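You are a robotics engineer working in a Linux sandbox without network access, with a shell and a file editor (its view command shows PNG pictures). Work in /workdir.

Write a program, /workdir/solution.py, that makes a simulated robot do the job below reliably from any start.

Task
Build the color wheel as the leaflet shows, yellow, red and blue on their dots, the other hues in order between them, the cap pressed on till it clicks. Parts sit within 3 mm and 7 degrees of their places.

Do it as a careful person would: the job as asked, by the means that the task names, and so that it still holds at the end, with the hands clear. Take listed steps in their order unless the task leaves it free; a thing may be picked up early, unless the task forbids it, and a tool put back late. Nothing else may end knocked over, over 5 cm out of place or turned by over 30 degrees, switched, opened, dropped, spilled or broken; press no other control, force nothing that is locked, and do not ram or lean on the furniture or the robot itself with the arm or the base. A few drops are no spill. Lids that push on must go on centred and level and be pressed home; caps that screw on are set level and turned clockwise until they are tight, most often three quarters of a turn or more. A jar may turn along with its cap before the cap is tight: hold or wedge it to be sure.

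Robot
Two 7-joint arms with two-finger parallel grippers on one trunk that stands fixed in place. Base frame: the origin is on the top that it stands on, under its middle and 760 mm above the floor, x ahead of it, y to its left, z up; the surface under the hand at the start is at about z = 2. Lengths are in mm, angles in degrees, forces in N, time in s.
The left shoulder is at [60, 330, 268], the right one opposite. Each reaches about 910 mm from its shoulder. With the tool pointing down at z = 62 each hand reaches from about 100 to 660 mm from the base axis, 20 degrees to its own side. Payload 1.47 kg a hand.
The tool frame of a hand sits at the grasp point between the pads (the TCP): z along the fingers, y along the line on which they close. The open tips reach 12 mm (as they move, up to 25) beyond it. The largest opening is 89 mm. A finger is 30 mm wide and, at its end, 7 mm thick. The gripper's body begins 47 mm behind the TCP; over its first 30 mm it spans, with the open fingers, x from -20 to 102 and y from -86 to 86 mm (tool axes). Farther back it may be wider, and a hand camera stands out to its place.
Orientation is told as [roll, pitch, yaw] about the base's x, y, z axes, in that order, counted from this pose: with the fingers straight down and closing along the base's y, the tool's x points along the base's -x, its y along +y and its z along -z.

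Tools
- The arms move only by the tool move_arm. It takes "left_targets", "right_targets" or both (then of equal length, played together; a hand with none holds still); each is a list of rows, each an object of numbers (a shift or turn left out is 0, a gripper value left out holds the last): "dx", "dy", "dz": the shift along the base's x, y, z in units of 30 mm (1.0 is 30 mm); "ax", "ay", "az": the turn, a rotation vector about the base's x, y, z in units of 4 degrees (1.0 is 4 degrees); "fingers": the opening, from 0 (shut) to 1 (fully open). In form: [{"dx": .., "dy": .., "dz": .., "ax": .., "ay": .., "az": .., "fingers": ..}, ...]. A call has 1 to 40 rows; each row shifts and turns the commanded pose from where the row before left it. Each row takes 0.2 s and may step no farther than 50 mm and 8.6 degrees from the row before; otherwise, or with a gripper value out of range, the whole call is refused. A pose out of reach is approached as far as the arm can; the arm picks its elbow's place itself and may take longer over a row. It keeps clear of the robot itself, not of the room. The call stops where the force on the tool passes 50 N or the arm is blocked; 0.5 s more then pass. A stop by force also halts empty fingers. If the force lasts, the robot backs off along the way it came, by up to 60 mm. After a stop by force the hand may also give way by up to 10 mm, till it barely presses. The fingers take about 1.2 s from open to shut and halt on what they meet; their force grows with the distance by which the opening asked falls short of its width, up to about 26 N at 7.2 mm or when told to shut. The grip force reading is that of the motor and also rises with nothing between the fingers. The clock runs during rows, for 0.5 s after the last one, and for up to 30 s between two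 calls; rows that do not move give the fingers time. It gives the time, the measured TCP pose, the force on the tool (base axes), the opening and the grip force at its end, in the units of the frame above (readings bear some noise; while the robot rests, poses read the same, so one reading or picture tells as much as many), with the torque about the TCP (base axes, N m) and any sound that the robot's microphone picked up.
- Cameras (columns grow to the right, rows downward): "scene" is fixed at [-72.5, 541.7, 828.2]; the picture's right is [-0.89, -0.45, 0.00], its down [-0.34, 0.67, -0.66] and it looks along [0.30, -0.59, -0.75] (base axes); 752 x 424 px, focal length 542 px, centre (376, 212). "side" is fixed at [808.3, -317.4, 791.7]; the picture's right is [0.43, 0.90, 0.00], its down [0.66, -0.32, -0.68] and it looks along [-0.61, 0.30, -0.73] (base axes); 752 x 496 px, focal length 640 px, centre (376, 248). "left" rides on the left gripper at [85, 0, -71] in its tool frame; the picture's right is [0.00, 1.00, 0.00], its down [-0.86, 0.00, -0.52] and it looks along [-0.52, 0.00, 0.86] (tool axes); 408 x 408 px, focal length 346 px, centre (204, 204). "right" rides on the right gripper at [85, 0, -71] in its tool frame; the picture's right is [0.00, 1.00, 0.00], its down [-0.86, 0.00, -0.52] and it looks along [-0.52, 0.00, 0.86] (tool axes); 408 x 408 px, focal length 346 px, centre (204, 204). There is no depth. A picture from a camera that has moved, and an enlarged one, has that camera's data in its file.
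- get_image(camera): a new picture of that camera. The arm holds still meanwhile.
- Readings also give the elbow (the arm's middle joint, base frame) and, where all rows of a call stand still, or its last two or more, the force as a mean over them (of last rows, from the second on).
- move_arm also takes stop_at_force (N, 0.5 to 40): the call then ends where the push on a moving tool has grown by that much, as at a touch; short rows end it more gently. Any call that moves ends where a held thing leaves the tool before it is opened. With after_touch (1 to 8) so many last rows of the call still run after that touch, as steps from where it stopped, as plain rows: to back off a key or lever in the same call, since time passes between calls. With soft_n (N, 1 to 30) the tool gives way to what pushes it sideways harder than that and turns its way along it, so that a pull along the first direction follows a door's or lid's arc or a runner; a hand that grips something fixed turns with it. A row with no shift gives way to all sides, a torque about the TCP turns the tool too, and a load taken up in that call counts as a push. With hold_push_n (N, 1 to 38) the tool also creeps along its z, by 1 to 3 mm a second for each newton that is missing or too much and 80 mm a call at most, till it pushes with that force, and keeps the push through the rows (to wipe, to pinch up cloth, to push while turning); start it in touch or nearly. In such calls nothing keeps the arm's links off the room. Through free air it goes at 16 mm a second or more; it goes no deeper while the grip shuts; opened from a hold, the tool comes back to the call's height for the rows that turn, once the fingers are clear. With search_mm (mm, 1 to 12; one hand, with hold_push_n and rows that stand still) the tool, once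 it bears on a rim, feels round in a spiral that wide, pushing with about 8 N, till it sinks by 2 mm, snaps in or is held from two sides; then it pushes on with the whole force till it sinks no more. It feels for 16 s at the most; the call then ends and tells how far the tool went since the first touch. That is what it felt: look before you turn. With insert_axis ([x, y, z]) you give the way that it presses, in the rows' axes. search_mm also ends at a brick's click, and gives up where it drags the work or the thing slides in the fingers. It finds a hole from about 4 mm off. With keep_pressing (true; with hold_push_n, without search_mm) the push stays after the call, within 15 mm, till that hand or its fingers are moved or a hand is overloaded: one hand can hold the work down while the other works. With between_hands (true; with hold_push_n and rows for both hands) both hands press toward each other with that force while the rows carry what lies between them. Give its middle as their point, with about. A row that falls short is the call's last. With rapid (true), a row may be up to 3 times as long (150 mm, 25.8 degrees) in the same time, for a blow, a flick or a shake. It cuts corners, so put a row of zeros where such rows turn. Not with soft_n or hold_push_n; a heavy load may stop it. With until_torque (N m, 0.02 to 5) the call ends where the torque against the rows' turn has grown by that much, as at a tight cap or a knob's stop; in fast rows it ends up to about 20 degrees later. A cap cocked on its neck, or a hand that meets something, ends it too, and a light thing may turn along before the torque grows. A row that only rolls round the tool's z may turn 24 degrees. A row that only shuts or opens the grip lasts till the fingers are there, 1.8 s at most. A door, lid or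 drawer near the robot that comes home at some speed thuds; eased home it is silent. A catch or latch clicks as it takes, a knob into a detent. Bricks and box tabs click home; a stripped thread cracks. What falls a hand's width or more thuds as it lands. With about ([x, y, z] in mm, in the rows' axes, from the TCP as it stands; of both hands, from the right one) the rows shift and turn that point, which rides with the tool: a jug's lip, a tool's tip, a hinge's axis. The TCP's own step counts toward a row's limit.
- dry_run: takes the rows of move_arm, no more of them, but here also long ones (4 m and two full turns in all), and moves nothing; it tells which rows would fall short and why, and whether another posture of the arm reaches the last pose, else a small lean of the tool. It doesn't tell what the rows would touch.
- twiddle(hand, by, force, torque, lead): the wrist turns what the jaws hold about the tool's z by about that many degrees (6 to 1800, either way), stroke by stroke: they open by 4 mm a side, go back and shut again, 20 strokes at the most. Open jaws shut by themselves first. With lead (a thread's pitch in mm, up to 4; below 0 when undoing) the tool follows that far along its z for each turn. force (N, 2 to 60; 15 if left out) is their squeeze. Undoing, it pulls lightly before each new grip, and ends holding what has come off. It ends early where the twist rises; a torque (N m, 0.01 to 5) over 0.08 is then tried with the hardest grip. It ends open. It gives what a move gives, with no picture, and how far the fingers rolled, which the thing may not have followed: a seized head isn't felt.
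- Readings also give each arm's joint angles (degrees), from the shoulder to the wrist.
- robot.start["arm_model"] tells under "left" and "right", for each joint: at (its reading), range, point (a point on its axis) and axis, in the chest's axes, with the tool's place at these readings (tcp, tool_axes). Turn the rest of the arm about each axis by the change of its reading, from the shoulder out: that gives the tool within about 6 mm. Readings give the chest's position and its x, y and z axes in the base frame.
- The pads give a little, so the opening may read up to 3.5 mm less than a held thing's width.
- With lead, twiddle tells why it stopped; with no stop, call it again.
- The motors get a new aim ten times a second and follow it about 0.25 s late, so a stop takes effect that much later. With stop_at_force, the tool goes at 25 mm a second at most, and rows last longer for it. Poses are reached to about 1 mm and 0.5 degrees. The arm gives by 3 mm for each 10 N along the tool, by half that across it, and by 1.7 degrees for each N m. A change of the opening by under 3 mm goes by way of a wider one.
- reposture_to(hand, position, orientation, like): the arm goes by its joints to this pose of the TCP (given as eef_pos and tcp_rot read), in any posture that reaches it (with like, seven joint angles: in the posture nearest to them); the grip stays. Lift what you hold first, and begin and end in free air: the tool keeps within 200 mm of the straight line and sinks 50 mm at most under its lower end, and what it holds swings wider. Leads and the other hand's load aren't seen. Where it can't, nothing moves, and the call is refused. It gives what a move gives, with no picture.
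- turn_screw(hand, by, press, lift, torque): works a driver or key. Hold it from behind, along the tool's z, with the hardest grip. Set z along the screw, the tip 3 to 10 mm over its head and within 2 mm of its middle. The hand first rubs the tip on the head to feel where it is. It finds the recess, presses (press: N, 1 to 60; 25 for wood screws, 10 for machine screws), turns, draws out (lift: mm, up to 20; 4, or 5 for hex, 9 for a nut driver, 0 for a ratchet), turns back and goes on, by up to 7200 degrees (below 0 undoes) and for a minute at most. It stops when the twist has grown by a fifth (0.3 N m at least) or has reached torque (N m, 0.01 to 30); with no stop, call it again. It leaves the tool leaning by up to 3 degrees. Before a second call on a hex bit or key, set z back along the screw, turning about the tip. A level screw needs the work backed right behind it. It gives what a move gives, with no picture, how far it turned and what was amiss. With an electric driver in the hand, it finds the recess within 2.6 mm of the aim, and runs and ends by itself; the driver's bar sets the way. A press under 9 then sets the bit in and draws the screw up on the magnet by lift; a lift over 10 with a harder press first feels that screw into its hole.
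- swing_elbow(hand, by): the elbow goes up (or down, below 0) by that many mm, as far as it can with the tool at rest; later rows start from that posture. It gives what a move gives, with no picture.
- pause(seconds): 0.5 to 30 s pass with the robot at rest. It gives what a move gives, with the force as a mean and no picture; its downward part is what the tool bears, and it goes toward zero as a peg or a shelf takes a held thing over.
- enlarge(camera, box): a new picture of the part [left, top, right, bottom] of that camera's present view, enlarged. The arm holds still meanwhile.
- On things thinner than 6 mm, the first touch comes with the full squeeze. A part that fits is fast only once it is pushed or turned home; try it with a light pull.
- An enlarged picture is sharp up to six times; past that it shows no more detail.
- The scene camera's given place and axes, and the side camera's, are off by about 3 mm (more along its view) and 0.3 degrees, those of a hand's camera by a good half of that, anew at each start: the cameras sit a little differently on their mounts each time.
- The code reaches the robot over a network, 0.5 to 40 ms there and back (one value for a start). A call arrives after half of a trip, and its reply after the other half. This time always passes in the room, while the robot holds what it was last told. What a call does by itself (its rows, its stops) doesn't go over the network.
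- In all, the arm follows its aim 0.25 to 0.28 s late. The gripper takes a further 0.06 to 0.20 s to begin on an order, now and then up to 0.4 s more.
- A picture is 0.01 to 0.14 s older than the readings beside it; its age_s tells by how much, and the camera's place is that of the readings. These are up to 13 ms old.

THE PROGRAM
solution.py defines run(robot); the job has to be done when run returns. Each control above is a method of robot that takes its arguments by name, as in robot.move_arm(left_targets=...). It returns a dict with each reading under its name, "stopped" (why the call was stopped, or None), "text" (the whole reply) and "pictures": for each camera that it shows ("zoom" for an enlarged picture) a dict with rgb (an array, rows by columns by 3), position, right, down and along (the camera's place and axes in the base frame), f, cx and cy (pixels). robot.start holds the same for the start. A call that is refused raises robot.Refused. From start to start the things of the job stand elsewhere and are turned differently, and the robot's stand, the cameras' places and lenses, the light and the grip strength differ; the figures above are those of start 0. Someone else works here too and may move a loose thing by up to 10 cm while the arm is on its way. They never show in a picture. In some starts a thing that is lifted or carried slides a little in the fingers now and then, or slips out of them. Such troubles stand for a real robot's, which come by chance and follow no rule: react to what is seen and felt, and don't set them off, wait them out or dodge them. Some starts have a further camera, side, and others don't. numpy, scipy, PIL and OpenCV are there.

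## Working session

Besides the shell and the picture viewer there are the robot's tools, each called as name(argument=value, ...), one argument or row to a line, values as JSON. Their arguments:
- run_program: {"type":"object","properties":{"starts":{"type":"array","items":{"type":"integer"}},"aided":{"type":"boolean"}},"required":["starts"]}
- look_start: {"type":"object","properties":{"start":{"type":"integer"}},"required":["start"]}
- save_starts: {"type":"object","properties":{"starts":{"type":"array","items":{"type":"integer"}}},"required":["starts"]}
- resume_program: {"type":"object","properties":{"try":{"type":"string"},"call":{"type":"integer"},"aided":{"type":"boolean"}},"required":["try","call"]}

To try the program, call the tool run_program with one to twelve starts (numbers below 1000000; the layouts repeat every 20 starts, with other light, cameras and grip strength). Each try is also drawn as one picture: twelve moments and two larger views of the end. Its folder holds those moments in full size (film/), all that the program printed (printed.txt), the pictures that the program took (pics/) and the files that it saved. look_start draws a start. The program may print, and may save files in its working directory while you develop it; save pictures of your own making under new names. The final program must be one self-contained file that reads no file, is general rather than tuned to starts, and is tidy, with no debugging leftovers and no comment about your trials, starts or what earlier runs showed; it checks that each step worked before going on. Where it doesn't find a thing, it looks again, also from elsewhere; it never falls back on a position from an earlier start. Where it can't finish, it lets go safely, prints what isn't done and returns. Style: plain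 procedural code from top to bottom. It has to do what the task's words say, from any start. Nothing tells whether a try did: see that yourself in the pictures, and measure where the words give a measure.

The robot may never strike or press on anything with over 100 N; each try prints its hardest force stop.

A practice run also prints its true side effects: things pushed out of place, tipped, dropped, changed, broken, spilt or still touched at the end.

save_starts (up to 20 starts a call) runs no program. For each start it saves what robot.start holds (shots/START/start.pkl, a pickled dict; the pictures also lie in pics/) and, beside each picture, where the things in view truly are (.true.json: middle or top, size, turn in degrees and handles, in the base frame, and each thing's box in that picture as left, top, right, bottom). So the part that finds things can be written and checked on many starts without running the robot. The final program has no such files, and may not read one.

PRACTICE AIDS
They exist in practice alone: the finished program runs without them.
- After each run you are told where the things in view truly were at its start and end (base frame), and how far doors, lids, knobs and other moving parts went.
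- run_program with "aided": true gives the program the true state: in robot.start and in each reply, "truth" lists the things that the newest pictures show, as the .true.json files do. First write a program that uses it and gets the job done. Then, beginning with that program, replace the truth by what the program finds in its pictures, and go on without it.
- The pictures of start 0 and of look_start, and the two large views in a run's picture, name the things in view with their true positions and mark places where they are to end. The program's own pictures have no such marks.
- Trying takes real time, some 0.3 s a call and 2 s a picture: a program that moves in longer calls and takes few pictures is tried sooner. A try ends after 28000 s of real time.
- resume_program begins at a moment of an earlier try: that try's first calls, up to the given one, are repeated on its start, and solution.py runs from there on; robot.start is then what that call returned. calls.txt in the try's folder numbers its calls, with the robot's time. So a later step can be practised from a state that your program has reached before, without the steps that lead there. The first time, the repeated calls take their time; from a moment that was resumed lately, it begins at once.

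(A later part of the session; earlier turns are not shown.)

```bash
cd /workdir && cat src/p6_plan.py src/p7_job.py
```

```text
# ---------------------------------------------------------------- choosing a grip

# Width of the knob or body, the opening to go round it, the heights between which it is gripped, the height that the
# pads must stay above, the degrees between the ways to close on it and between turns that leave the part alike.
Handle = collections.namedtuple('Handle', 'width opening low high floor closings alike')
HANDLES = {'center': Handle(12.2, 22, 9, 24.3, 11, 15, 360), 'round tile': Handle(12.2, 22, 9, 24.3, 11, 15, 360),
           'square tile': Handle(11.5, 21, 9, 21.6, 11, 90, 360), 'collar': Handle(16.9, 24, .5, 23.5, -99, 15, 15),
           'pointer': Handle(21.6, 31, .5, 10.5, 2, 180, 180), 'cap': Handle(16, 24, .5, 12, -99, 15, 15),
           'tile plate': Handle(32, 52, .5, 8.4, -99, 90, 360), 'center plate': Handle(37.5, 50, .5, 8.4, -99, 180, 360)}
# A part whose knob is hard to get at can be taken by either end of its plate, and set down in a better place.
PLATES = {'center': 'center plate', 'round tile': 'tile plate', 'square tile': 'tile plate'}


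def profiles(handle):
    """Tool poses on a part that close along its y, and what each costs for a less sure hold."""
    axis, found = np.linspace((0, 0, handle.low), (0, 0, handle.high), 40), []
    for pitch, aside in itertools.product(range(-180, 180, 15), (0, -6, 6, -11.5, 11.5) + (-16, 16) * (handle.floor < 0)):
        fitting = []
        for depth in np.arange(8.5, -3, -1):
            grip = shift(z=(handle.low + handle.high) / 2) @ turn(y=pitch) @ DOWN @ shift(-aside, 0, depth - 25)
            x, _, z = place(inverse(grip), axis).T
            contact = ((np.abs(x) < 14) & (z < 24)).mean() * (handle.high - handle.low)
            if contact > 5.5 and place(grip, box((-15.5, 15.5), (0,), (0, 25)))[:, 2].min() >= handle.floor:
                fitting.append((grip, 30 / contact + abs(aside) / 20))
        found += fitting[:8:2] if handle.floor < 0 else fitting[:1]
    return np.array([grip for grip, _ in found]), np.array([cost for _, cost in found])


def at_both_ends(grips, costs):
    return np.concatenate([turn(z=90) @ shift(x=end) @ grips for end in (-8, 8)]), np.tile(costs + 6, 2)


PROFILES = {name: at_both_ends(*profiles(handle)) if name in PLATES.values() else profiles(handle) for name, handle in HANDLES.items()}
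APPROACH = 65


def backed(poses, distance):
    """Tool poses drawn back from a grip, as near to straight up as the pads allow."""
    closing, drawn = poses[..., :3, 1], poses.copy()
    drawn[..., :3, 3] += distance * unit(np.array([0, 0, 1]) - closing[..., 2:] * closing)
    return drawn


def ease(hand, poses, width, maps, margin=1.2):
    """What it costs to have the tool at each pose; infinite where it would touch something or be cramped."""
    lean = tilt(poses @ DOWN)
    cost, at = np.full(len(poses), np.inf), np.nonzero(lean < 62)[0]
    if len(at):
        coarse = np.c_[poses[at, :3, :3].reshape(-1, 9) * 50, (poses[at, :2, 3] - poses[at[0], :2, 3]) / 70].round()
        _, one, same = np.unique(coarse, axis=0, return_index=True, return_inverse=True)
        angles, slack = postures(hand, poses[at[one]])
        slack = np.where(forearm_clearance(maps, hand, angles) > 0, slack, -99)[same.ravel()]
        slack = np.min([slack, column_gap(hand, poses[at]), column_gap(hand, backed(poses[at], APPROACH))], 0)
        at, slack = at[slack > 4], slack[slack > 4]
        gap, roomy = clearance(maps, poses[at], width), clearance([maps[1]] * 2, poses[at], width) > 0
        stretch = np.linalg.norm(poses[at, :2, 3] - shoulder(hand)[:2], axis=1)
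        cost[at] = np.where(gap > margin, (lean[at] / 12) ** 2 + np.maximum(25 - slack, 0) ** 2 / 50 + np.maximum(3 - gap, 0)
                            + 1.5 * ~roomy + np.maximum(stretch - 400, 0) / 60, np.inf)
    for failed in (pose for other, pose in WORLD['failed'] if other == hand):
        near = np.linalg.norm(poses[:, :3, 3] - failed[:3, 3], axis=1) < 40
        cost += near * (3 + 12 * ((poses[:, :3, :3] * failed[:3, :3]).sum((1, 2)) > 2.8))
    return cost


def grip_costs(hand, handle, pose, width, maps, wanted=slice(None)):
    """The cost of each of a handle's profiles at each turn about the part's axis."""
    grips, step = PROFILES[handle][0], HANDLES[handle].closings // 15
    costs = np.full((len(grips), len(TURNS)), np.inf)
    poses = pose @ TURNS[::step] @ grips[wanted, None]
    costs[wanted, ::step] = ease(hand, poses.reshape(-1, 4, 4), width, maps).reshape(poses.shape[:2])
    return costs


def alike(part, pose):
    """The poses that a part may be taken to have. A round one is turned to have its y level."""
    if HANDLES[part['kind']].alike == 15:
        pose = pose @ turn(z=np.degrees(np.arctan2(pose[2, 1], pose[2, 0])))
    return [pose, pose @ shift(z=24) @ turn(y=180)] if part['kind'] == 'collar' else [pose]


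def picks(part, start, handle):
    """The ways to pick a part up by a handle: hand, the pose that it is taken to have, handle, and the costs of the grips."""
    maps, poses = obstacles(part), alike(part, start)
    if HANDLES[handle].alike == 15 and tilt(start) > 45:
        poses += [pose @ turn(z=7.5) for pose in poses]
    return [(hand, pose, handle, grip_costs(hand, handle, pose, HANDLES[handle].opening, maps) + PROFILES[handle][1][:, None])
            for hand, pose in itertools.product(SIDES, poses)]


def best_move(part, ways, target):
    """The cheapest of the ways to pick a part up that also lets it be put at a pose: cost, hand, pose, handle and grip."""
    maps, moves = obstacles(part), []
    for hand, pose, handle, costs in ways:
        least = costs.min(1)
        cheap = np.isfinite(least) & (least <= np.sort(least)[:60].max())
        put = grip_costs(hand, handle, target, HANDLES[handle].width + 6, maps, cheap)
        costs = costs + np.min([np.roll(put, k, 1) for k in range(0, len(TURNS), HANDLES[handle].alike // 15)], 0)
        profile, k = np.unravel_index(costs.argmin(), costs.shape)
        moves.append((costs[profile, k], hand, pose, handle, TURNS[k] @ PROFILES[handle][0][profile]))
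    return min(moves, key=lambda move: move[0])


def homes(part):
    """Where a part may be let go to end at home, and what that costs: the collar can slide the last of the way."""
    return [(WORLD['base'] @ part['home'] @ shift(z=drop), drop / 3) for drop in ((0, 8, 16) if part['kind'] == 'collar' else (0,))]


def rests(part, attitudes):
    """For some free spots on the table or the tile tray, poses in which a part touches them, turned all round."""
    heights, cells, scores = obstacles(part)[0], map_cells(), []
    size = np.linalg.norm(part['shape']['corners'][:, :2], axis=1).max()
    for flat in (heights < TABLE + .1, (np.abs(heights - TRAY_TOP) < .5) & (cells[..., 1] > WORLD['base'][1, 3])):
        spare = cv2.distanceTransform(flat.astype(np.uint8), cv2.DIST_L2, 5) * CELL - size
        scores.append(np.minimum(spare, 40) + 5 * np.minimum(spare - 12, 0) - np.linalg.norm((cells - (250, 0)) * (.25, .06), axis=2))
    score = np.where(cells[..., 0] > 130, np.max(scores, 0), -np.inf)
    turned = [spin @ frame(attitude[:3, :3]) for attitude in attitudes for spin in TURNS[::3]]
    found = []
    for _ in range(4):
        spot, level = cells.reshape(-1, 2)[score.argmax()], heights.ravel()[score.argmax()]
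        found.append([shift(*(spot - middle(part, pose)[:2]), level - lowest(part, pose)) @ pose for pose in turned])
        score[np.linalg.norm(cells - spot, axis=2) < 90] = -np.inf
    return found


def way_home(part, ways):
    moves = [(best_move(part, ways, home), extra) for home, extra in homes(part)]
    return min(((move[0] + extra, *move[1:]) for move, extra in moves), key=lambda move: move[0])


def plan(part):
    """A hand, the part's pose, a handle and a grip that take it home; or else, with a pose to rest it in, nearer to that."""
    ways = picks(part, part['pose'], part['kind'])
    cost, *move = way_home(part, ways)
    if cost < (55 if tilt(part['pose']) > 55 else 35):
        return *move, None
    attitudes = [np.eye(4), part['pose']] + [turn(y=90)] * (part['kind'] == 'cap')
    if part['kind'] in PLATES:
        ways += picks(part, part['pose'], PLATES[part['kind']])
        attitudes += [turn(*45 * unit(np.cross(part['pose'][2, :3], (0, 0, 1))))] * bool(tilt(part['pose']) > 55)
    for poses in rests(part, attitudes):
        for first, rest in sorted(((best_move(part, ways, rest), rest) for rest in poses), key=lambda pair: pair[0][0]):
            settled = rest if tilt(rest) > 55 else shift(*rest[:2, 3], lowest(part, rest)) @ turn(z=twist(rest)[5])
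            if first[0] < cost and way_home(part, picks(part, settled, part['kind']))[0] < min(50, cost - 12):
                return *first[1:], rest
    if np.isinf(cost):
        raise Stuck(f"no grip was found for the {part['name']}")
    return *move, None


# ---------------------------------------------------------------- moving a part

def feel(hand, goal, force=4):
    """Moves to a pose, slowly at the end, till something is touched. Gives the mm that were left."""
    way = goal[:3, 3] - tool(hand)[:3, 3]
    near = shift(*-unit(way) * 14) @ goal
    if np.linalg.norm(way) < 18 or not drive(hand, [near], 4, rest=0, stop_at_force=force):
        drive(hand, [goal], 1.5, stop_at_force=force)
    return (goal[:3, 3] - tool(hand)[:3, 3]) @ unit(way)


def holds(hand, part):
    handle = HANDLES[part['handle']]
    return abs(reading(hand, 'width') - handle.width) < (handle.opening - handle.width + 1) / 2


def carried(hand):
    """The pose of the part in a hand."""
    return tool(hand) @ HELD[hand]['held']


def let_go(hand, part):
    """Opens the fingers just enough and draws back."""
    if holds(hand, part) or reading(hand, 'width') > 2:
        set_fingers(hand, max(HANDLES[part['handle']].width, reading(hand, 'width')) + 6)
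    if HELD[hand]:
        part['pose'], HELD[hand] = carried(hand), None
    drive(hand, [backed(tool(hand), 20)], 5, rest=0)
    drive(hand, [shift(z=45) @ tool(hand)], 20)


def take_hold(hand, part, grip):
    """Checks that a part is still there and grips it. Gives whether it is held."""
    make_room(hand)
    if not travel(hand, backed(part['pose'] @ grip, APPROACH), HANDLES[part['handle']].opening):
        WORLD['failed'].append((hand, part['pose'] @ grip))
        return False
    view, others = take_view(hand, middle(part), close_up(part) - 15), hiding(part)
    pose, _ = settle(part['views'] + [view], part, part['pose'], (2, 1.5, 1, .7), others)
    if support([view], part, pose, others) < .5 * support(part['views'], part, pose, others):
        WORLD['failed'].append((hand, part['pose'] @ grip))
        return False
    part['pose'] = shift(z=footing(part, pose)[0]) @ pose
    goal = part['pose'] @ grip
    drive(hand, [backed(goal, 40)], 20, rest=1)
    short = feel(hand, goal)
    if short > 1.5:
        drive(hand, [backed(tool(hand), 1)])
    if short < 6:
        set_fingers(hand, 0)
    if short >= 6 or not holds(hand, part):
        WORLD['failed'].append((hand, goal))
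        let_go(hand, part)
        return False
    part.update(held=inverse(tool(hand)) @ part['pose'], origin=part['pose'], pose=None)
    HELD[hand] = part
    return True


def lift(hand, part):
    drive(hand, [backed(tool(hand), 14)], 4, rest=0)
    drive(hand, [shift(z=max(85 - lowest(part, carried(hand)), 0)) @ tool(hand)], 20, rest=1)


def measure_held(hand, part):
    """Looks how a part sits in the fingers, where it may have slid. Gives whether it was seen there."""
    def fitted(guess, play, reaches):
        pose = fit([view], part['shape'], guess, None if part['on_pin'] else part['paint'], play, reaches, axes=pads)[0]
        return pose, support([view], dict(part, paint=None), pose)

    view = take_view(hand, middle(part, carried(hand)), close_up(part) - 20)
    if not holds(hand, part):
        return False
    closing, up = tool(hand)[:3, 1], backed(tool(hand), 1)[:3, 3] - tool(hand)[:3, 3]
    pads = frame(np.array([np.cross(closing, up), closing, up]).T, place(tool(hand), [(0, 0, 20)])[0])
    pose, best = fitted(carried(hand), (.3, 1.5, .5, 1, .4, 3), (2, 1.5, 1, .7, .7))
    for along, down, pitch in sorted(itertools.product((0, -6, 6), (0, 5), (0, -18, 18)), key=np.count_nonzero):
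        if best > .87:
            break
        guess = pads @ shift(along, 0, -down) @ turn(y=pitch) @ inverse(pads) @ carried(hand)
        slid, share = fitted(guess, (2, 1.5, 3, 2, 6, 8), (4, 3, 2, 1.5, 1, .7, .7))
        share -= .05 + .03 * np.count_nonzero((along, down, pitch))
        if share > best:
            pose, best = slid, share
    if best > .62:
        part['held'] = inverse(tool(hand)) @ pose
    return best > .62


def base_in_place(hand, part):
    """Whether a hand over the base sees it where it was."""
    others = hiding() + [moved_faces(carried(hand), planes) for planes in part['shape']['faces']]
    pose, share = fit([take_view(hand)], BASE, WORLD['base'], None, (2, 2, .5, .2, .2, 1.5), (3, 2, 1.5, 1, 1), others)
    off = twist(inverse(WORLD['base']) @ pose)
    return share > .5 and np.linalg.norm(off[:2]) < 1.1 and abs(off[5]) < .9


def hover(hand, part, targets):
    """Carries a part over the easiest of the targets, turned in any way that leaves it alike. Gives that one, or None."""
    handle, maps = HANDLES[part['handle']], obstacles(brush=1)
    spins = TURNS[::handle.alike // 15]
    poses = np.concatenate([target @ spins for target, _ in targets])
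    tools = poses @ inverse(part['held'])
    costs = ease(hand, tools, handle.width + 6, maps, -1) + np.repeat([extra for _, extra in targets], len(spins))
    costs += np.abs(postures(hand, tools)[0][:, 6] - reading(hand, 'joint angles')[6]) / 200
    for index in costs.argsort()[:min(5, np.isfinite(costs).sum())]:
        if travel(hand, shift(z=PIN_TOP + 20 - lowest(part, poses[index])) @ tools[index]):
            return poses[index]
        WORLD['failed'].append((hand, tools[index]))
    return None


def line_up(hand, part, wanted):
    """Brings a held part to a pose by sight, coming from above. Gives whether it is still seen in the fingers."""
    for tries in range(4):
        goal = wanted @ inverse(part['held'])
        if tries == 0:
            drive(hand, [shift(z=max(tool(hand)[2, 3] - goal[2, 3], 0)) @ goal], rest=0)
        drive(hand, [goal], 5, stop_at_force=4)
        if not measure_held(hand, part):
            return False
        off = twist(inverse(wanted) @ carried(hand))
        if np.linalg.norm(off[:2]) < .7 + .15 * tries and abs(off[2]) < 3 and np.linalg.norm(off[3:]) < 2:
            break
    return True


def lower(hand, target, force=4):
    """Lowers a held part by touch. Gives the mm that it stays above the target."""
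    feel(hand, shift(z=target[2, 3] - 1.5 - carried(hand)[2, 3]) @ tool(hand), force)
    return carried(hand)[2, 3] - target[2, 3]


def into_pocket(hand, target):
    """Lowers a held part into its pocket, lifting it a little and aiming anew where it meets a wall. Gives whether it is in."""
    for _ in range(7):
        high = lower(hand, target)
        if high < 2 or not holds(hand, HELD[hand]):
            break
        drive(hand, [shift(z=2.5) @ tool(hand), shift(z=high + 3.5) @ target @ inverse(HELD[hand]['held'])], 2, rest=1)
    return high < 2


def onto_pin(hand, target):
    """Lowers a held part over the pin, feeling round for its tip if need be. Gives whether it is on."""
    seated = max(WORLD['base'][2, 3] + PIN_TOP - 8 - target[2, 3], 3)
    if lower(hand, target, 9) > seated:
        call('move_arm', **{hand + '_targets': [{'dx': 0.}] * 5}, hold_push_n=8, search_mm=4, insert_axis=[0, 0, -1])
    return carried(hand)[2, 3] - target[2, 3] < seated


def clicked():
    """Whether the cap was heard to snap on, and not to pop off since."""
    return max(ROBOT['sounds'].rfind(sound) for sound in ('snap', 'click')) > ROBOT['sounds'].rfind('pop')


def press(hand, forces):
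    """Pushes down, a little harder each time, till the cap clicks."""
    for force in forces:
        if not clicked():
            drive(hand, [shift(z=-2 - .5 * force) @ tool(hand)], 1, stop_at_force=force)


def put_aside(hand, part, rest=None):
    """Sets a held part down at the pose given, else on a free spot or where it was picked up, else where it is."""
    if holds(hand, part):
        poses = [rest] if rest is not None else np.concatenate(rests(part, [np.eye(4), part['origin']]))
        target = hover(hand, part, [(pose, 0) for pose in poses] + [(part['origin'], 30)])
        if target is not None and measure_held(hand, part):
            line_up(hand, part, shift(z=10) @ target)
        if holds(hand, part):
            lower(hand, shift(z=-lowest(part, carried(hand))) @ carried(hand))
    let_go(hand, part)


def put_home(hand, part):
    """Takes a held part to its place in the wheel and lowers it there. Gives whether it went in."""
    for tries in range(4):
        target, held = hover(hand, part, homes(part)), part['held']
        if target is None or not measure_held(hand, part):
            return False
        slide = twist(inverse(held) @ part['held'])
        if tries < 2 and not base_in_place(hand, part):
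            follow_base([OTHER[hand]])
            make_room(hand)
        elif tries > 1 or np.linalg.norm(slide) < 5:
            entry = WORLD['base'][2, 3] + (PIN_TOP if part['on_pin'] else RIM) + 4
            if not line_up(hand, part, shift(z=entry - target[2, 3]) @ target):
                return False
            if (onto_pin if part['on_pin'] else into_pocket)(hand, target):
                if part['kind'] == 'cap':
                    press(hand, (9, 13))
                return True
            drive(hand, [shift(z=entry + 15 - carried(hand)[2, 3]) @ tool(hand)], 5)
    return False


def press_cap(part):
    """Pushes on the cap with shut fingertips."""
    poses = part['pose'] @ shift(z=part['shape']['corners'][:, 2].max() + fingertip(0) + 30) @ TURNS @ DOWN
    costs = {hand: ease(hand, poses, 0, obstacles()) for hand in SIDES}
    hand = min(SIDES, key=lambda hand: costs[hand].min())
    goal = poses[costs[hand].argmin()]
    make_room(hand)
    set_fingers(hand, 0)
    if travel(hand, goal):
        feel(hand, shift(z=-33) @ goal)
        press(hand, (10, 16, 22, 28))
        drive(hand, [goal], 10)
    WORLD['failed'].append((hand, goal))


def swivel(hand, part):
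    """Turns the held pointer on the pin till it points as on the leaflet."""
    home = WORLD['base'] @ part['home']
    yaw = (twist(inverse(carried(hand)) @ home)[5] + 90) % 180 - 90
    steps = [home @ turn(z=angle) @ inverse(home) @ tool(hand) for angle in np.linspace(0, yaw, int(abs(yaw) / 4) + 2)[1:]]
    drive(hand, steps, stop_at_force=8)


def move(part, only_turn):
    """Makes one try to bring a located part home, or to where it can be gripped better."""
    hand, part['pose'], part['handle'], grip, rest = plan(part)
    if not take_hold(hand, part, grip):
        return
    if only_turn:
        swivel(hand, part)
        let_go(hand, part)
        return
    lift(hand, part)
    if rest is None and put_home(hand, part):
        let_go(hand, part)
    else:
        put_aside(hand, part, rest)


def install(part):
    """Brings a part home, trying anew till it is seen to be there."""
    part['done'] = False
    for attempt in range(12):
        if attempt in (4, 8):
            resurvey()
        locate(part)
        distance = misplacement(part, part['pose'])[0]
        if part['kind'] == 'cap' and distance < 4 and not clicked():
            press_cap(part)
        elif at_home(part, part['pose']):
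            part['done'] = True
            return
        elif part['kind'] == 'cap' and clicked():
            follow_base(nearest_first(WORLD['base'][:3, 3])[:1])
        else:
            move(part, part['kind'] == 'pointer' and distance < 3)
    raise Stuck(f"the {part['name']} could not be put in its place")


def review():
    """Looks over the wheel. Gives the parts that were put in but are not seen to be in their places."""
    views, astray = follow_base(nearest_first(WORLD['base'][:3, 3])[:1]), []
    for part in WORLD['parts']:
        if part['done'] and part['kind'] != 'collar':
            pose, share = settle(views, part, part['pose'], others=hiding(part))
            if share < .45 or not at_home(part, pose):
                astray.append(part)
    return astray


def stand_clear():
    """Sets down what is still held and takes both hands away."""
    for hand in sorted(SIDES, key=lambda hand: HELD[hand] is None):
        if HELD[hand]:
            put_aside(hand, HELD[hand])
        park(hand)


def assemble(parts):
    """Puts parts in, then looks over the wheel and puts right what has shifted."""
    for may_review in (True, True, False):
        for part in parts:
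            install(part)
        parts = review() if may_review and parts else []


def run(robot):
    try:
        begin(robot)
        assemble(WORLD['parts'][:-3])
        assemble(WORLD['parts'][-3:])
    except (Stuck, robot.Refused) as reason:
        print(f'Stopped: {reason}.')
    stand_clear()
    missing = [part['name'] for part in WORLD['parts'] if not part['done']]
    print(f"Not done: {', '.join(missing)}." if missing else 'The color wheel is built.')
```

```bash
cd /workdir && cat src/p4_arm.py dbg.py build.py ed.py dev.py t38.py sv.py
```

```text
# ---------------------------------------------------------------- the arms

DOWN = frame(np.diag([-1., 1., -1.]))
TURNS = np.array([turn(z=angle) for angle in range(0, 360, 15)])
SIDES = {'left': 1, 'right': -1}
OTHER = {'left': 'right', 'right': 'left'}
ROBOT = {}
HELD = {'left': None, 'right': None}


class Stuck(Exception):
    """The job cannot go on."""


def call(control, **arguments):
    """Uses one of the robot's controls and keeps its readings and what was heard."""
    reply = getattr(ROBOT['link'], control)(**arguments)
    if 'left_eef_pos' in reply:
        ROBOT['now'] = reply
    if reply.get('heard'):
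        ROBOT['sounds'] += f" {reply['heard']}"
    return reply


def reading(hand, name):
    return np.array(ROBOT['now'][f'{hand}_{name}'], float)


def tool(hand):
    axes = Rotation.from_euler('xyz', reading(hand, 'tcp_rot'), degrees=True).as_matrix()
    return frame(axes, reading(hand, 'eef_pos')) @ DOWN


def shoulder(hand):
    return ROBOT['chest'] + ROBOT['arms'][hand]['point'][0]


def forward(hand, angles):
    """Tool poses, joint points and joint axes for rows of joint angles."""
    arm = ROBOT['arms'][hand]
    axes, origin = np.tile(np.eye(3), (len(angles), 1, 1)), np.tile(ROBOT['chest'], (len(angles), 1))
    points, pivots = [], []
    for point, axis, change in zip(np.array(arm['point']), unit(np.array(arm['axis'])), (angles - arm['at']).T):
        points.append(axes @ point + origin)
        pivots.append(axes @ axis)
        axes = axes @ Rotation.from_rotvec(change[:, None] * axis, degrees=True).as_matrix()
        origin = points[-1] - axes @ point
    poses = np.tile(np.eye(4), (len(angles), 1, 1))
    poses[:, :3, :3], poses[:, :3, 3] = axes @ np.array(arm['tool_axes']).T, axes @ arm['tcp'] + origin
    return poses, np.stack(points, 1), np.stack(pivots, 1)


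def column_gap(hand, poses):
    """For each tool pose, the mm that are left before the hand is too near to either arm's column."""
    body = place(poses, [(0, 0, 0), (0, 0, -20), (0, 0, -100), (0, 0, -245), (85, 0, -75)])[..., :2]
    own, other = (np.linalg.norm(body - shoulder(one)[:2], axis=2) for one in (hand, OTHER[hand]))
    return np.minimum(own - (103, 114, 130, 140, 100), (other - (110, 125, 190, 200, 140)) / 2).min(1)


def postures(hand, poses):
    """Joint angles for tool poses, with the elbow up, and the degrees left before the arm is cramped."""
    wrist = poses[:, :3, 3] - 245 * poses[:, :3, 2] - shoulder(hand)
    angles = np.tile([0., -10, 0, 135, 0, 55, 0], (len(poses), 1))
    angles[:, 0] = np.degrees(np.arctan2(wrist[:, 1], wrist[:, 0])) * np.sign(ROBOT['arms'][hand]['axis'][0][2])
    reached, _, pivots = forward(hand, angles)
    have, want = reached[:, :3, 0], poses[:, :3, 0]
    angles[:, 6] = np.degrees(np.arctan2((np.cross(have, want) * pivots[:, 6]).sum(1), (have * want).sum(1)))
    free = [0, 1, 3, 4, 5, 6]
    for _ in range(12):
        reached, points, pivots = forward(hand, angles)
        swing = Rotation.from_matrix(poses[:, :3, :3] @ reached[:, :3, :3].transpose(0, 2, 1)).as_rotvec()
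        miss = np.c_[poses[:, :3, 3] - reached[:, :3, 3], 200 * swing]
        rates = np.concatenate([np.cross(pivots, reached[:, None, :3, 3] - points), 200 * pivots], 2)[:, free]
        step = np.degrees(np.linalg.solve(rates @ rates.transpose(0, 2, 1) + 30 * np.eye(6), rates @ miss[..., None]))[..., 0]
        angles[:, free] += step * np.minimum(1, 25 / (np.abs(step).max(1, keepdims=True) + 1e-9))
    angles[:, 6] = (angles[:, 6] + 180) % 360 - 180
    least, most = np.array([(-110, 110), (-80, 100), (-99, 99), (40, 180), (-100, 100), (15, 150), (-170, 170)]).T
    slack = np.c_[angles - least, most - angles, column_gap(hand, poses)].min(1)
    return angles, np.where(np.linalg.norm(miss, axis=1) < 1, slack, -99)


def rows_along(start, poses, stride=45, swing=8.3, fingers=None):
    """The rows of move_arm that lead through the poses."""
    rows = []
    for pose in poses:
        move = pose[:3, 3] - start[:3, 3]
        spin = Rotation.from_matrix(pose[:3, :3] @ start[:3, :3].T).as_rotvec(degrees=True)
        count = int(max(np.linalg.norm(move) / stride, np.linalg.norm(spin) / swing)) + 1
        rows += [dict(zip(('dx', 'dy', 'dz', 'ax', 'ay', 'az'), map(float, np.r_[move / 30, spin / 4] / count)))] * count
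        start = pose
    return rows if fingers is None else [dict(row, fingers=fingers / 89) for row in rows]


def drive(hand, poses, stride=45, fingers=None, rest=2, **options):
    """Moves a hand through the poses and lets it come to rest. Gives why it was stopped, or None."""
    rows = rows_along(tool(hand), poses, stride, fingers=fingers) + [{'dx': 0.}] * rest
    for first in range(0, len(rows), 40):
        stopped = call('move_arm', **{hand + '_targets': rows[first:first + 40]}, **options)['stopped']
        if stopped:
            return stopped
    return None


def set_fingers(hand, width):
    call('move_arm', **{hand + '_targets': [{'fingers': width / 89}, {'dx': 0.}]})
    return float(reading(hand, 'width'))


def take_view(hand, target=None, radius=None):
    """A picture from a hand's camera, if asked enlarged round a point."""
    if target is None:
        picture = call('get_image', camera=hand)['pictures'][hand]
    else:
        whole = ROBOT['link'].start['pictures'][hand]
        x, y, depth = place(inverse(tool(hand) @ MOUNT[hand]), [target])[0]
        size = whole['rgb'].shape[0]
        half = int(np.clip(radius * whole['f'] / depth, size / 10, size / 2))
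        u, v = np.clip(whole['f'] * np.array([x, y]) / depth + (whole['cx'], whole['cy']), half, size - half).astype(int).tolist()
        picture = call('enlarge', camera=hand, box=[u - half, v - half, u + half, v + half])['pictures']['zoom']
    return make_view(picture, hand, tool(hand), float(reading(hand, 'width')))


# ---------------------------------------------------------------- keeping clear of things

CELL, MAP_CORNER, MAP_SIZE = 1.5, np.array([-150., -900.]), (640, 1200)
CLUTTER, LOOSE = 27, 45
WORLD = {}


def map_cells():
    return MAP_CORNER + CELL * np.stack(np.indices(MAP_SIZE), -1)


def cell_of(points):
    index = np.clip(np.round((points[..., :2] - MAP_CORNER) / CELL).astype(int), 0, np.array(MAP_SIZE) - 1)
    return index[..., 0], index[..., 1]


def stamp(heights, corners):
    """Raises a height map to the top of a convex solid."""
    planes = faces(corners)
    (i0, i1), (j0, j1) = cell_of(np.array([corners.min(0), corners.max(0)]))
    cells = MAP_CORNER + CELL * (np.stack(np.indices((i1 - i0 + 1, j1 - j0 + 1)), -1) + (i0, j0))
    z = -(cells @ planes[:, :2].T + planes[:, 3]) / np.where(planes[:, 2] == 0, 1e-6, planes[:, 2])
    top, bottom = z[..., planes[:, 2] >= 0].min(-1), z[..., planes[:, 2] < 0].max(-1)
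    patch = heights[i0:i1 + 1, j0:j1 + 1]
    patch[:] = np.maximum(patch, np.where(top >= bottom, top, 0))


def bare_room():
    """The height map before anything is seen: the table, and the robot's own columns."""
    heights, cells = np.full(MAP_SIZE, TABLE, np.float32), map_cells()
    heights[np.linalg.norm(cells, axis=2) < 75] = 900
    for hand in SIDES:
        distance = np.linalg.norm(cells - shoulder(hand)[:2], axis=2)
        heights[distance < 80], heights[distance < 60] = 15, 380
    return heights


def obstacles(without=None, brush=3):
    """Height maps of all that is known but one part: as it is for the fingers, widened for the rest of the hand."""
    heights = WORLD['room'].copy()
    if without is not None and without['pose'] is not None:
        heights[(heights == CLUTTER) & (np.linalg.norm(map_cells() - middle(without)[:2], axis=2) < 50)] = TABLE
    if WORLD['base'] is not None:
        for corners in [BASE_BODY] + BASE['solids']:
            stamp(heights, place(WORLD['base'], corners))
    for part in WORLD['parts']:
        if part is not without and part['pose'] is not None:
            for corners in part['shape']['solids']:
                stamp(heights, place(part['pose'], corners))
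    return [cv2.dilate(heights, disc(n)) for n in (brush, brush + 10)]


def shell(xs, ys, zs, spacing):
    """Points all over a box."""
    lines = [np.linspace(a, b, int(np.ceil(abs(b - a) / spacing)) + 1) for a, b in (xs, ys, zs)]
    points = np.array(list(itertools.product(*lines)))
    return points[((points == points.min(0)) | (points == points.max(0))).any(1)]


BULK = np.concatenate([shell((-37, 37), (-53, 53), (-160, -45), 16), shell((72, 111), (-15, 15), (-97, -64), 14),
                       shell((35, 80), (-15, 15), (-125, -90), 16), shell((-60, -33), (-22, 22), (-118, -80), 16),
                       solid(circle(46, 12), *[(z, 0) for z in range(-300, -160, 20)])])


def finger_points(width):
    tip, half = fingertip(width), width / 2
    one = np.concatenate([shell((-15.5, 15.5), (half, half + 7), (tip - 21, tip), 4),
                          shell((-10, 10), (half + 7, half + 13), (tip - 40, tip - 12), 6),
                          shell((-14, 14), (half, half + 50), (-55, tip - 40), 7)])
    return np.concatenate([one, one * (1, -1, 1)])


def clearance(maps, poses, width, load=None):
    """For each tool pose, the least height of the hand and its load above the maps."""
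    def above(heights, points):
        placed = (place(some, points) for some in np.array_split(poses, len(poses) // 200 + 1))
        return np.concatenate([(some[..., 2] - heights[cell_of(some)]).min(1) for some in placed])

    gap = np.minimum(above(maps[0], finger_points(width)), above(maps[1], BULK) - 6)
    return gap if load is None else np.minimum(gap, above(maps[0], load))


def forearm_clearance(maps, hand, angles):
    points = forward(hand, angles)[1]
    line = points[:, 3:4] + np.linspace(0, 1, 8)[:, None] * (points[:, 5:6] - points[:, 3:4])
    line = line[:, :, None] + 60 * np.array([(0, 0, -1), (.7, 0, -.7), (1, 0, 0)])
    heights = maps[1][cell_of(line)]
    return (line[..., 2] - np.where(heights > 370, 0, heights)).min((1, 2))


def swing(hand, first, last):
    """The joint angles and tool poses on the way from one posture to another, and the straight line beside it."""
    part = np.linspace(0, 1, int((np.abs(last - first) * (3, 3, 2, 3, 2, 2, 1)).max() / 8) + 2)[:, None]
    angles = first + part * (last - first)
    poses = forward(hand, angles)[0]
    return angles, poses, poses[0, :3, 3] + part * (poses[-1, :3, 3] - poses[0, :3, 3])


def route(hand, goal, maps, width, load):
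    """Postures that lead freely to a tool pose, as low and as few as may be; None if there are none."""
    def free(first, last):
        angles, poses, straight = swing(hand, first, last)
        return (np.linalg.norm(poses[:, :3, 3] - straight, axis=1).max() < 110
                and poses[:, 2, 3].min() > straight[:, 2].min() - 25
                and clearance(maps, poses, width, load).min() >= margin and forearm_clearance(maps, hand, angles).min() > 0)

    now, end = reading(hand, 'joint angles'), postures(hand, goal[None])[0][0]
    _, swung, straight = swing(hand, now, end)
    margin = min(8, clearance(maps, swung[[0, -1]], width, load).min() - 2)
    for lift, bend in itertools.product((0, 25, 60, 120, 200, 280), (.5, 0, 1)):
        poses = swung.copy()
        poses[:, :3, 3] = straight + (bend, bend, 0) * (swung[:, :3, 3] - straight)
        poses[:, 2, 3] = np.maximum(poses[:, 2, 3], straight[:, 2].min() + lift)
        angles, slack = postures(hand, poses[np.linspace(0, len(poses) - 1, 9).round().astype(int)])
        left, way = list(angles[slack > -3]) + [end], [now]
        while left:
            reached = next((i for i in reversed(range(len(left))) if free(way[-1], left[i])), None)
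            if reached is None:
                break
            way, left = way + [left[reached]], left[reached + 1:]
        if not left:
            return way[1:]
    return None


def follow(hand, goal):
    """Takes a hand, with what it holds, to a pose by a free way. Gives whether it got there."""
    part, maps = HELD[hand], [np.maximum(heights, LOOSE) for heights in obstacles()]
    way = route(hand, goal, maps, float(reading(hand, 'width')), part and place(part['held'], part['shape']['corners']))
    if way is None:
        return False
    for angles, pose in zip(way, [*forward(hand, np.array(way))[0][:-1], goal]):
        orientation = Rotation.from_matrix((pose @ DOWN)[:3, :3]).as_euler('xyz', degrees=True)
        try:
            if call('reposture_to', hand=hand, position=pose[:3, 3].tolist(), orientation=orientation.tolist(),
                    like=angles.tolist())['stopped']:
                return False
        except ROBOT['link'].Refused:
            return False
    drive(hand, [], rest=1)
    off = twist(inverse(goal) @ tool(hand))
    return np.linalg.norm(off[:3]) < 6 and np.linalg.norm(off[3:]) < 3


def upright(hand, spot, roll):
    """The pose at a spot in which the hand points down with about this angle of its last joint."""
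    poses = shift(*spot) @ TURNS @ DOWN
    return poses[np.abs(postures(hand, poses)[0][:, 6] - np.clip(roll, -140, 140)).argmin()]


def travel(hand, goal, fingers=None):
    """Takes a hand to a pose, if need be by way of a roomy spot to turn in. Gives whether it got there."""
    if fingers and not HELD[hand] and abs(fingers - reading(hand, 'width')) > 2:
        set_fingers(hand, fingers)
    if follow(hand, goal):
        return True
    rolls = reading(hand, 'joint angles')[6], postures(hand, goal[None])[0][0, 6]
    return all(follow(hand, pose) for pose in [upright(hand, (240, 70 * SIDES[hand], 230), roll) for roll in rolls] + [goal])


def park(hand):
    """Lifts a hand and takes it out to its own side, clear of the work and of the other arm."""
    spot = shoulder(hand) * (1, 1, 0) + (180, 290 * SIDES[hand], 400)
    rolls = np.clip(reading(hand, 'joint angles')[6], -100, 100), 0
    return np.linalg.norm(tool(hand)[:3, 3] - spot) < 20 or any(travel(hand, upright(hand, spot, roll)) for roll in rolls)


def make_room(hand):
    if not park(OTHER[hand]):
        raise Stuck('the other arm could not be moved out of the way')


def look(hand, point, distance, unlike=(), radius=None, slants=(0, 15, 31, 45)):
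    """A view of a point, from a side that differs from the views given; None if there is no such place."""
    poses = np.array([turn(z=yaw) @ turn(y=31.2 - slant) @ DOWN for yaw in range(0, 360, 15) for slant in slants])
    sight = (poses @ MOUNT[hand])[:, :3, 2]
    poses[:, :3, 3] = point - distance * sight - (poses @ MOUNT[hand])[:, :3, 3]
    make_room(hand)
    maps = obstacles()
    angles, slack = postures(hand, poses)
    cost = np.abs(angles - reading(hand, 'joint angles')) @ (1, 1, 0, 1, 1, 1, .4) + 4 * np.maximum(25 - slack, 0)
    for view in unlike:
        apart = np.degrees(np.arccos(np.clip(sight @ unit(point - camera(view)[:3, 3]), -1, 1)))
        cost += 12 * np.maximum(35 - apart, 0)
    cost[(slack < 5) | (clearance(maps, poses, 89) < 25)] = np.inf
    for _ in range(3):
        index = cost.argmin()
        if np.isfinite(cost[index]) and travel(hand, poses[index], 89):
            return take_view(hand, point if radius else None, radius)
        cost[poses[:, :3, 0] @ poses[index, :3, 0] > .6] = np.inf
    return None



# ======== development only
import pickle as _pk, time as _time, functools as _ft
np.set_printoptions(suppress=True,linewidth=250,precision=1)
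_N={'v':0,'c':0}; _LOG=open('log.txt','w')
def _log(*a):
    print('[%d %.0f]'%(_N['c'],ROBOT['now']['t'] if 'now' in ROBOT else 0),*a,file=_LOG,flush=True)
_call=call
def call(control,**k):
    try: r=_call(control,**k)
    except Exception as e: _log('   ! refused',control,str(e)[:80],np.round(k.get('position',0)),np.round(k.get('like',0))); raise
    if control!='dry_run': _N['c']+=1
    if r.get('truth'): _N['truth']=r['truth']
    odd=[l[:150] for l in r['text'].split('\n') if not l.startswith('stopped') and any(w in l for w in ('reach','sound','heard','short','click','thud','search','sank','sunk'))]
    st=r.get('stopped') or ''
    if (st and 'as much as was asked' not in st) or odd or _N.get('all'): _log('   !',control,st[:110],odd,_N.get('all') and [(h,reading(h,'eef_pos'),reading(h,'contact_force')) for h in SIDES if HELD[h]],_N.get('all') and [x for x in r if x[:4] not in ('left','righ')])
    return r
_mv=make_view
def make_view(picture,hand,tl,width):
    v=_mv(picture,hand,tl,width); _N['v']+=1; v['id']=_N['v']
    p=dict(picture,hand=hand,tool=tl,width=width,truth=_N.get('truth'),mount=dict(MOUNT),gain=dict(GAIN),call=_N['c'],held=HELD[hand] and HELD[hand]['held'],base=WORLD.get('base'),poses={q['name']:q['pose'] for q in WORLD['parts']})
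    _pk.dump(p,open('v%03d.pkl'%_N['v'],'wb')); return v
def _wrap(name,fmt):
    if name not in globals(): return
    f=globals()[name]
    @_ft.wraps(f)
    def g(*a,**k):
        t=_time.process_time(); r=f(*a,**k); s=fmt(r,*a,**k)
        if s is not None: _log(name,s,'(%.1fs)'%(_time.process_time()-t) if _time.process_time()-t>1 else '')
        return r
    globals()[name]=g
def _p(T): return None if T is None else '%s y%.1f t%.1f'%(T[:3,3].round(1),np.degrees(np.arctan2(T[1,0],T[0,0])),tilt(T))
_wrap('travel',lambda r,h,goal,*a,**k: None if r and abs(reading(h,'joint angles')[2])<25 else '%s %s to %s at %s q %s want %s'%(h,r,_p(goal),_p(tool(h)),reading(h,'joint angles').round(),postures(h,goal[None])[0][0].round()))
_wrap('look',lambda r,h,P,d,*a,**k: '%s %s %s -> %s'%(h,np.round(P),d,r and r['id']))
_wrap('calibrate',lambda r,v,p:'%s share %.2f L %s R %s'%(_p(r),fit(v,BASE,r,None,[.1]*6,(1,))[1],MOUNT['left'][:3,3].round(1),MOUNT['right'][:3,3].round(1)))

_wrap('map_room',lambda r,v:'trays %s'%[_p(t) for t in WORLD['trays']])
def _tr(part):
    t=[t for t in _N.get('truth') or [] if t['name']==part['name']]
    return 'true %s y%s t%s'%(t[0]['centre'],(t[0]['yaw']+270)%360-180,t[0].get('tilt')) if t else ''
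_wrap('inspect',lambda r,p,*g:'%s %.2f %s mid %s v%s %s'%(p['name'],r[0],_p(r[1]),r[1] is not None and middle(p,r[1]).round(1),[v['id'] for v in r[2]],_tr(p)))
_wrap('plan',lambda r,p:'%s %s %s lean %.0f pitch %.0f c%s rest %s'%(p['name'],r[0],'PLATE'*(r[2]!=p['kind']),tilt(r[1]@r[3]@DOWN),tilt(r[3]@DOWN),place(inverse(r[3]),[(0,0,16)])[0].round(),_p(r[4])))
_wrap('support',lambda r,v,p,pose,*a:'%.2f v%s %s'%(r,[x['id'] for x in v],_p(pose)) if len(v)==1 and p['paint'] else None)
_wrap('feel',lambda r,h,g,*a:None if HELD[h] or r<1 else 'short %.1f F%s'%(r,reading(h,'contact_force')))
_wrap('take_hold',lambda r,h,p,g:'%s w%.1f'%(r,reading(h,'width')))
_mh=measure_held; _fit=fit
def fit(*a,**k):
    r=_fit(*a,**k); _N['fit']=r; _N['sh']=_N.get('sh',[])[-30:]+[r[1]]; _N['fits']=_N.get('fits',0)+1; return r
def measure_held(hand,part):
    b=part['held'].copy(); n=_N.get('fits',0); r=_mh(hand,part); T=shift(z=20)
    _log('held v%d'%_N['v'],r,'w%.1f'%reading(hand,'width'),'s%s n%d'%(np.round(100*np.array(_N['sh'][n-_N['fits']:][1:4:2])).astype(int),_N['fits']-n),'moved',twist(inverse(T)@part['held']@inverse(b)@T).round(1),'off',twist(inverse(WORLD['base']@part['home'])@carried(hand)).round(1)); return r
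_wrap('base_in_place',lambda r,h,p:'%s %.2f %s'%(r,_N['fit'][1],twist(inverse(WORLD['base'])@_N['fit'][0]).round(1)))
_wrap('follow_base',lambda r,h:'%s %.2f'%(_p(WORLD['base']),_N['fit'][1]))
_wrap('locate',lambda r,p:'%s %.1f mm %.1f deg %s'%(p['name'],*misplacement(p,p['pose']),twist(inverse(WORLD['base']@p['home'])@p['pose']).round(1)[:5] if misplacement(p,p['pose'])[0]<20 else ''))
_wrap('hover',lambda r,h,p,t:None if r is not None else 'NONE gap %s'%[clearance(obstacles(),(x@inverse(p['held']))[None],HANDLES[p['kind']].width+6).round(1) for x,_ in t[:3]])
_wrap('lower',lambda r,h,t,*a:'high %.1f off %s F%s'%(r,twist(inverse(t)@carried(h))[[0,1,5]],reading(h,'contact_force')))
_wrap('onto_pin',lambda r,h,t:'%s high %.1f'%(r,carried(h)[2,3]-t[2,3]))
_wrap('into_pocket',lambda r,h,t:None if r else 'False')
_wrap('put_aside',lambda r,h,p,*t:_p(p['pose']))
_wrap('resurvey',lambda r:'')
_wrap('note_parts',lambda r,v:'missing %s'%[p['name'] for p in WORLD['parts'] if p['pose'] is None])
_wrap('install',lambda r,p:'DONE '+p['name'])
_wrap('press',lambda r,h,f:'%s F%s z%.1f'%(clicked(),reading(h,'contact_force'),tool(h)[2,3]))
_wrap('press_cap',lambda r,p:repr(ROBOT['sounds']))
_wrap('swivel',lambda r,h,p:'')
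_wrap('balance',lambda r,*a:str({h:g.round(2).tolist() for h,g in GAIN.items()}))
_wrap('review',lambda r:'astray %s '%[p['name'] for p in r]+' '.join('%.1f/%.0f'%misplacement(p,p['pose']) for p in WORLD['parts'] if p['done'])+' s%s'%np.round(100*np.array(_N['st'][-sum(p['done'] for p in WORLD['parts']):])).astype(int))
_st=settle
def settle(*a,**k):
    r=_st(*a,**k); _N['st']=_N.get('st',[])[-30:]+[r[1]]; return r
import glob,sys
s=''.join(open(f).read() for f in sorted(glob.glob('/workdir/src/p*.py'))).rstrip()+'\n'
for f in sys.argv[1:]: s+=open(f).read()
open('/workdir/solution.py','w').write(s); compile(s,'s','exec'); print(len(s.split('\n')),'lines')
def sub(f,a,b):
    s=open('/workdir/src/'+f).read(); assert s.count(a)==1,(f,a,s.count(a)); open('/workdir/src/'+f,'w').write(s.replace(a,b))
def fn(f,name,new):
    import re
    s=open('/workdir/src/'+f).read(); m=re.search(r'^def %s\(.*?(?=\n\n\n|\n*\Z)'%name,s,re.S|re.M); assert m,name
    open('/workdir/src/'+f,'w').write(s[:m.start()]+new.strip('\n')+s[m.end():] if new.strip() else s[:m.start()]+s[m.end():].lstrip('\n'))
import pickle,glob,time,sys,os
_src=''.join(open(f).read() for f in sorted(glob.glob('/workdir/src/p*.py')))
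exec(compile(_src,'solution','exec'))
np.set_printoptions(suppress=True,linewidth=200,precision=2)
def lv(f,hand=None):
    p=pickle.load(open(f+'.pkl','rb'))
    if 'tool' not in p: p['tool']=frame(Rotation.from_euler('xyz',p['rot'],degrees=True).as_matrix()@np.diag([-1.,1,-1]),p['tcp'])
    GAIN.update(p.get('gain',{h:np.ones(3) for h in SIDES}))
    v=make_view(p,p.get('hand',hand),p['tool'],p['width']); v['p']=p; v['name']=f; return v
def draw(view,items,zoom=1,crop=None,others=()):
    im=np.ascontiguousarray((255*np.clip(view['rgb'],0,1)**.7).astype(np.uint8)[:,:,::-1]); o=np.zeros(2)
    if crop is not None:
        c,d=project(view,[crop[0]]); h=max(8,int(crop[1]*view['f']/d[0])); o=c[0].round()-h; zoom=crop[2]/(2*h)
        im=cv2.warpAffine(im,np.array([[zoom,0,(-o[0]+.5)*zoom-.5],[0,zoom,(-o[1]+.5)*zoom-.5]]),(crop[2],crop[2]),flags=cv2.INTER_CUBIC)
    elif zoom!=1: im=cv2.resize(im,None,fx=zoom,fy=zoom,interpolation=cv2.INTER_CUBIC)
    for form,pose in items:
        P,_,_,ol=visible_edges(view,form,pose,others)
        for u,k in zip(project(view,P)[0],ol): cv2.circle(im,tuple((((u-o+.5)*zoom-.5)*8).round().astype(int)),7,(255,255,255) if k else (255,255,0),-1,cv2.LINE_AA,3)
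    return im
def tile_up(ims,cols,out='/workdir/v/a.png'):
    H=max(i.shape[0] for i in ims);W_=max(i.shape[1] for i in ims); m=np.zeros((-(-len(ims)//cols)*H,cols*W_,3),np.uint8)
    for k,i in enumerate(ims): m[k//cols*H:k//cols*H+i.shape[0],k%cols*W_:k%cols*W_+i.shape[1]]=i
    cv2.imwrite(out,m)
def label(im,s): cv2.putText(im,str(s),(3,13),0,.42,(0,255,255),1); return im
def true_pose(t): return shift(t['centre'][0],t['centre'][1],t['centre'][2]-t['size'][2]/2)@turn(z=t['yaw']+90)
def lrun(d,ids=None):
    fs=sorted(glob.glob(d+'/v[0-9]*.pkl')); last=pickle.load(open(fs[-1],'rb')); MOUNT.update(last['mount'])
    if abs(MOUNT['left'][0,3])<20:
        if not os.path.exists(d+'/mount.pkl'):
            for f in fs[:12]: p=pickle.load(open(f,'rb')); MOUNT[p['hand']]=inverse(p['tool'])@camera_given(p)
            b=calibrate([lv(f[:-4]) for f in fs[:18]],last['base']); pickle.dump((dict(MOUNT),b),open(d+'/mount.pkl','wb'))
        MOUNT.update(pickle.load(open(d+'/mount.pkl','rb'))[0])
    return [lv(f[:-4]) for f in fs if ids is None or int(f[-7:-4]) in ids]
MOUNT.update({h:frame(np.array([(0, 1, 0), (-.8554, 0, -.518), (-.518, 0, .8554)]).T, (85, 0, -71)) for h in SIDES}); LENS=MOUNT['left'].copy()
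from dev import *
import sys
def load(d,k=-1):
    st=pickle.load(open('shots/%d/start.pkl'%(int(d.split('start')[1])%20),'rb'))
    WORLD['failed']=[]; ROBOT.update(now=st,arms=st['arm_model'],chest=np.array(st['chest position'],float))
    fs=sorted(glob.glob(d+'/v[0-9]*.pkl')); last=pickle.load(open(fs[k],'rb')); MOUNT.update(last['mount'])
    V=[lv(f[:-4]) for f in fs[:12]]
    WORLD.update(base=last['base'],parts=kit()); map_room(V)
    for p in WORLD['parts']: p['pose']=last['poses'][p['name']]
    return last
def _p(T): return None if T is None else '%s y%.0f t%.0f'%(T[:3,3].round(1),np.degrees(np.arctan2(T[1,0],T[0,0])),tilt(T))
def part_of(n): return [p for p in WORLD['parts'] if p['name']==n][0]
def diag(part,pose,n=4):
    h=HANDLES[part['kind']]; maps=obstacles(part); G=(TURNS[::h.closings//15][None]@PROFILES[part['kind']][0][:,None]).reshape(-1,4,4); P=pose@G
    k=tilt(P@DOWN)<62; P,G=P[k],G[k]; gap=clearance(maps,P,h.opening)
    for hand in SIDES:
        q,sl=postures(hand,P); fc=forearm_clearance(maps,hand,q); cg=column_gap(hand,P); cb=column_gap(hand,backed(P,APPROACH))
        print('  ',hand,len(P),'gap',(gap>1.2).sum(),'slack',(sl>4).sum(),'both',((gap>1.2)&(sl>4)).sum(),'all',((gap>1.2)&(sl>4)&(fc>0)&(cb>4)).sum())
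        for i in np.argsort(-np.minimum(gap,sl/2))[:n]: print('      lean %.0f pitch %.0f gap %.1f slack %.0f cg %.0f cb %.0f fore %.0f'%(tilt(P[i]@DOWN),tilt(G[i]@DOWN),gap[i],sl[i],cg[i],cb[i],fc[i]),q[i].round(),'z',P[i][:3,2].round(1),'x',P[i][:3,0].round(1))
if __name__=='__main__':
    load('runs/022_start7'); p=part_of('orange tile'); print(_p(p['pose']),p['pose'][:3,2],[shoulder(h) for h in SIDES],[_p(t) for t in WORLD['trays']])
    for hand,pose,h,c in picks(p,p["pose"],"tile plate"): print(hand,np.isfinite(c).sum(),c.min())
    t=time.time(); r=plan(p); T=r[1]@r[3]; print(r[0],r[2],tilt(T@DOWN),T.round(2),r[3].round(1),column_gap(r[0],T[None]),postures(r[0],T[None]),_p(r[4]),time.time()-t)
# sv.py run part ids... : draw views (ids with a trailing + get the part's pose known then)
from dev import *
ims=[]
for a in sys.argv[1:]:
    if 'start' in a: d='runs/'+a; continue
    if not a[0].isdigit(): name=a.replace('_',' '); continue
    i=int(a.rstrip('+')); v=lv(d+'/v%03d'%i); MOUNT.update(v['p']['mount']); items=[]
    if a.endswith('+'):
        part=[p for p in kit() if p['name']==name][0]; pose=v['p']['poses'][name]
        if pose is None and v['p'].get('held') is not None: pose=v['p']['tool']@v['p']['held']
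        items=[(part['shape'],pose)] if pose is not None else []
    ims.append(label(cv2.resize(draw(v,items),(408,408)),'%d'%i))
tile_up(ims,4)
```

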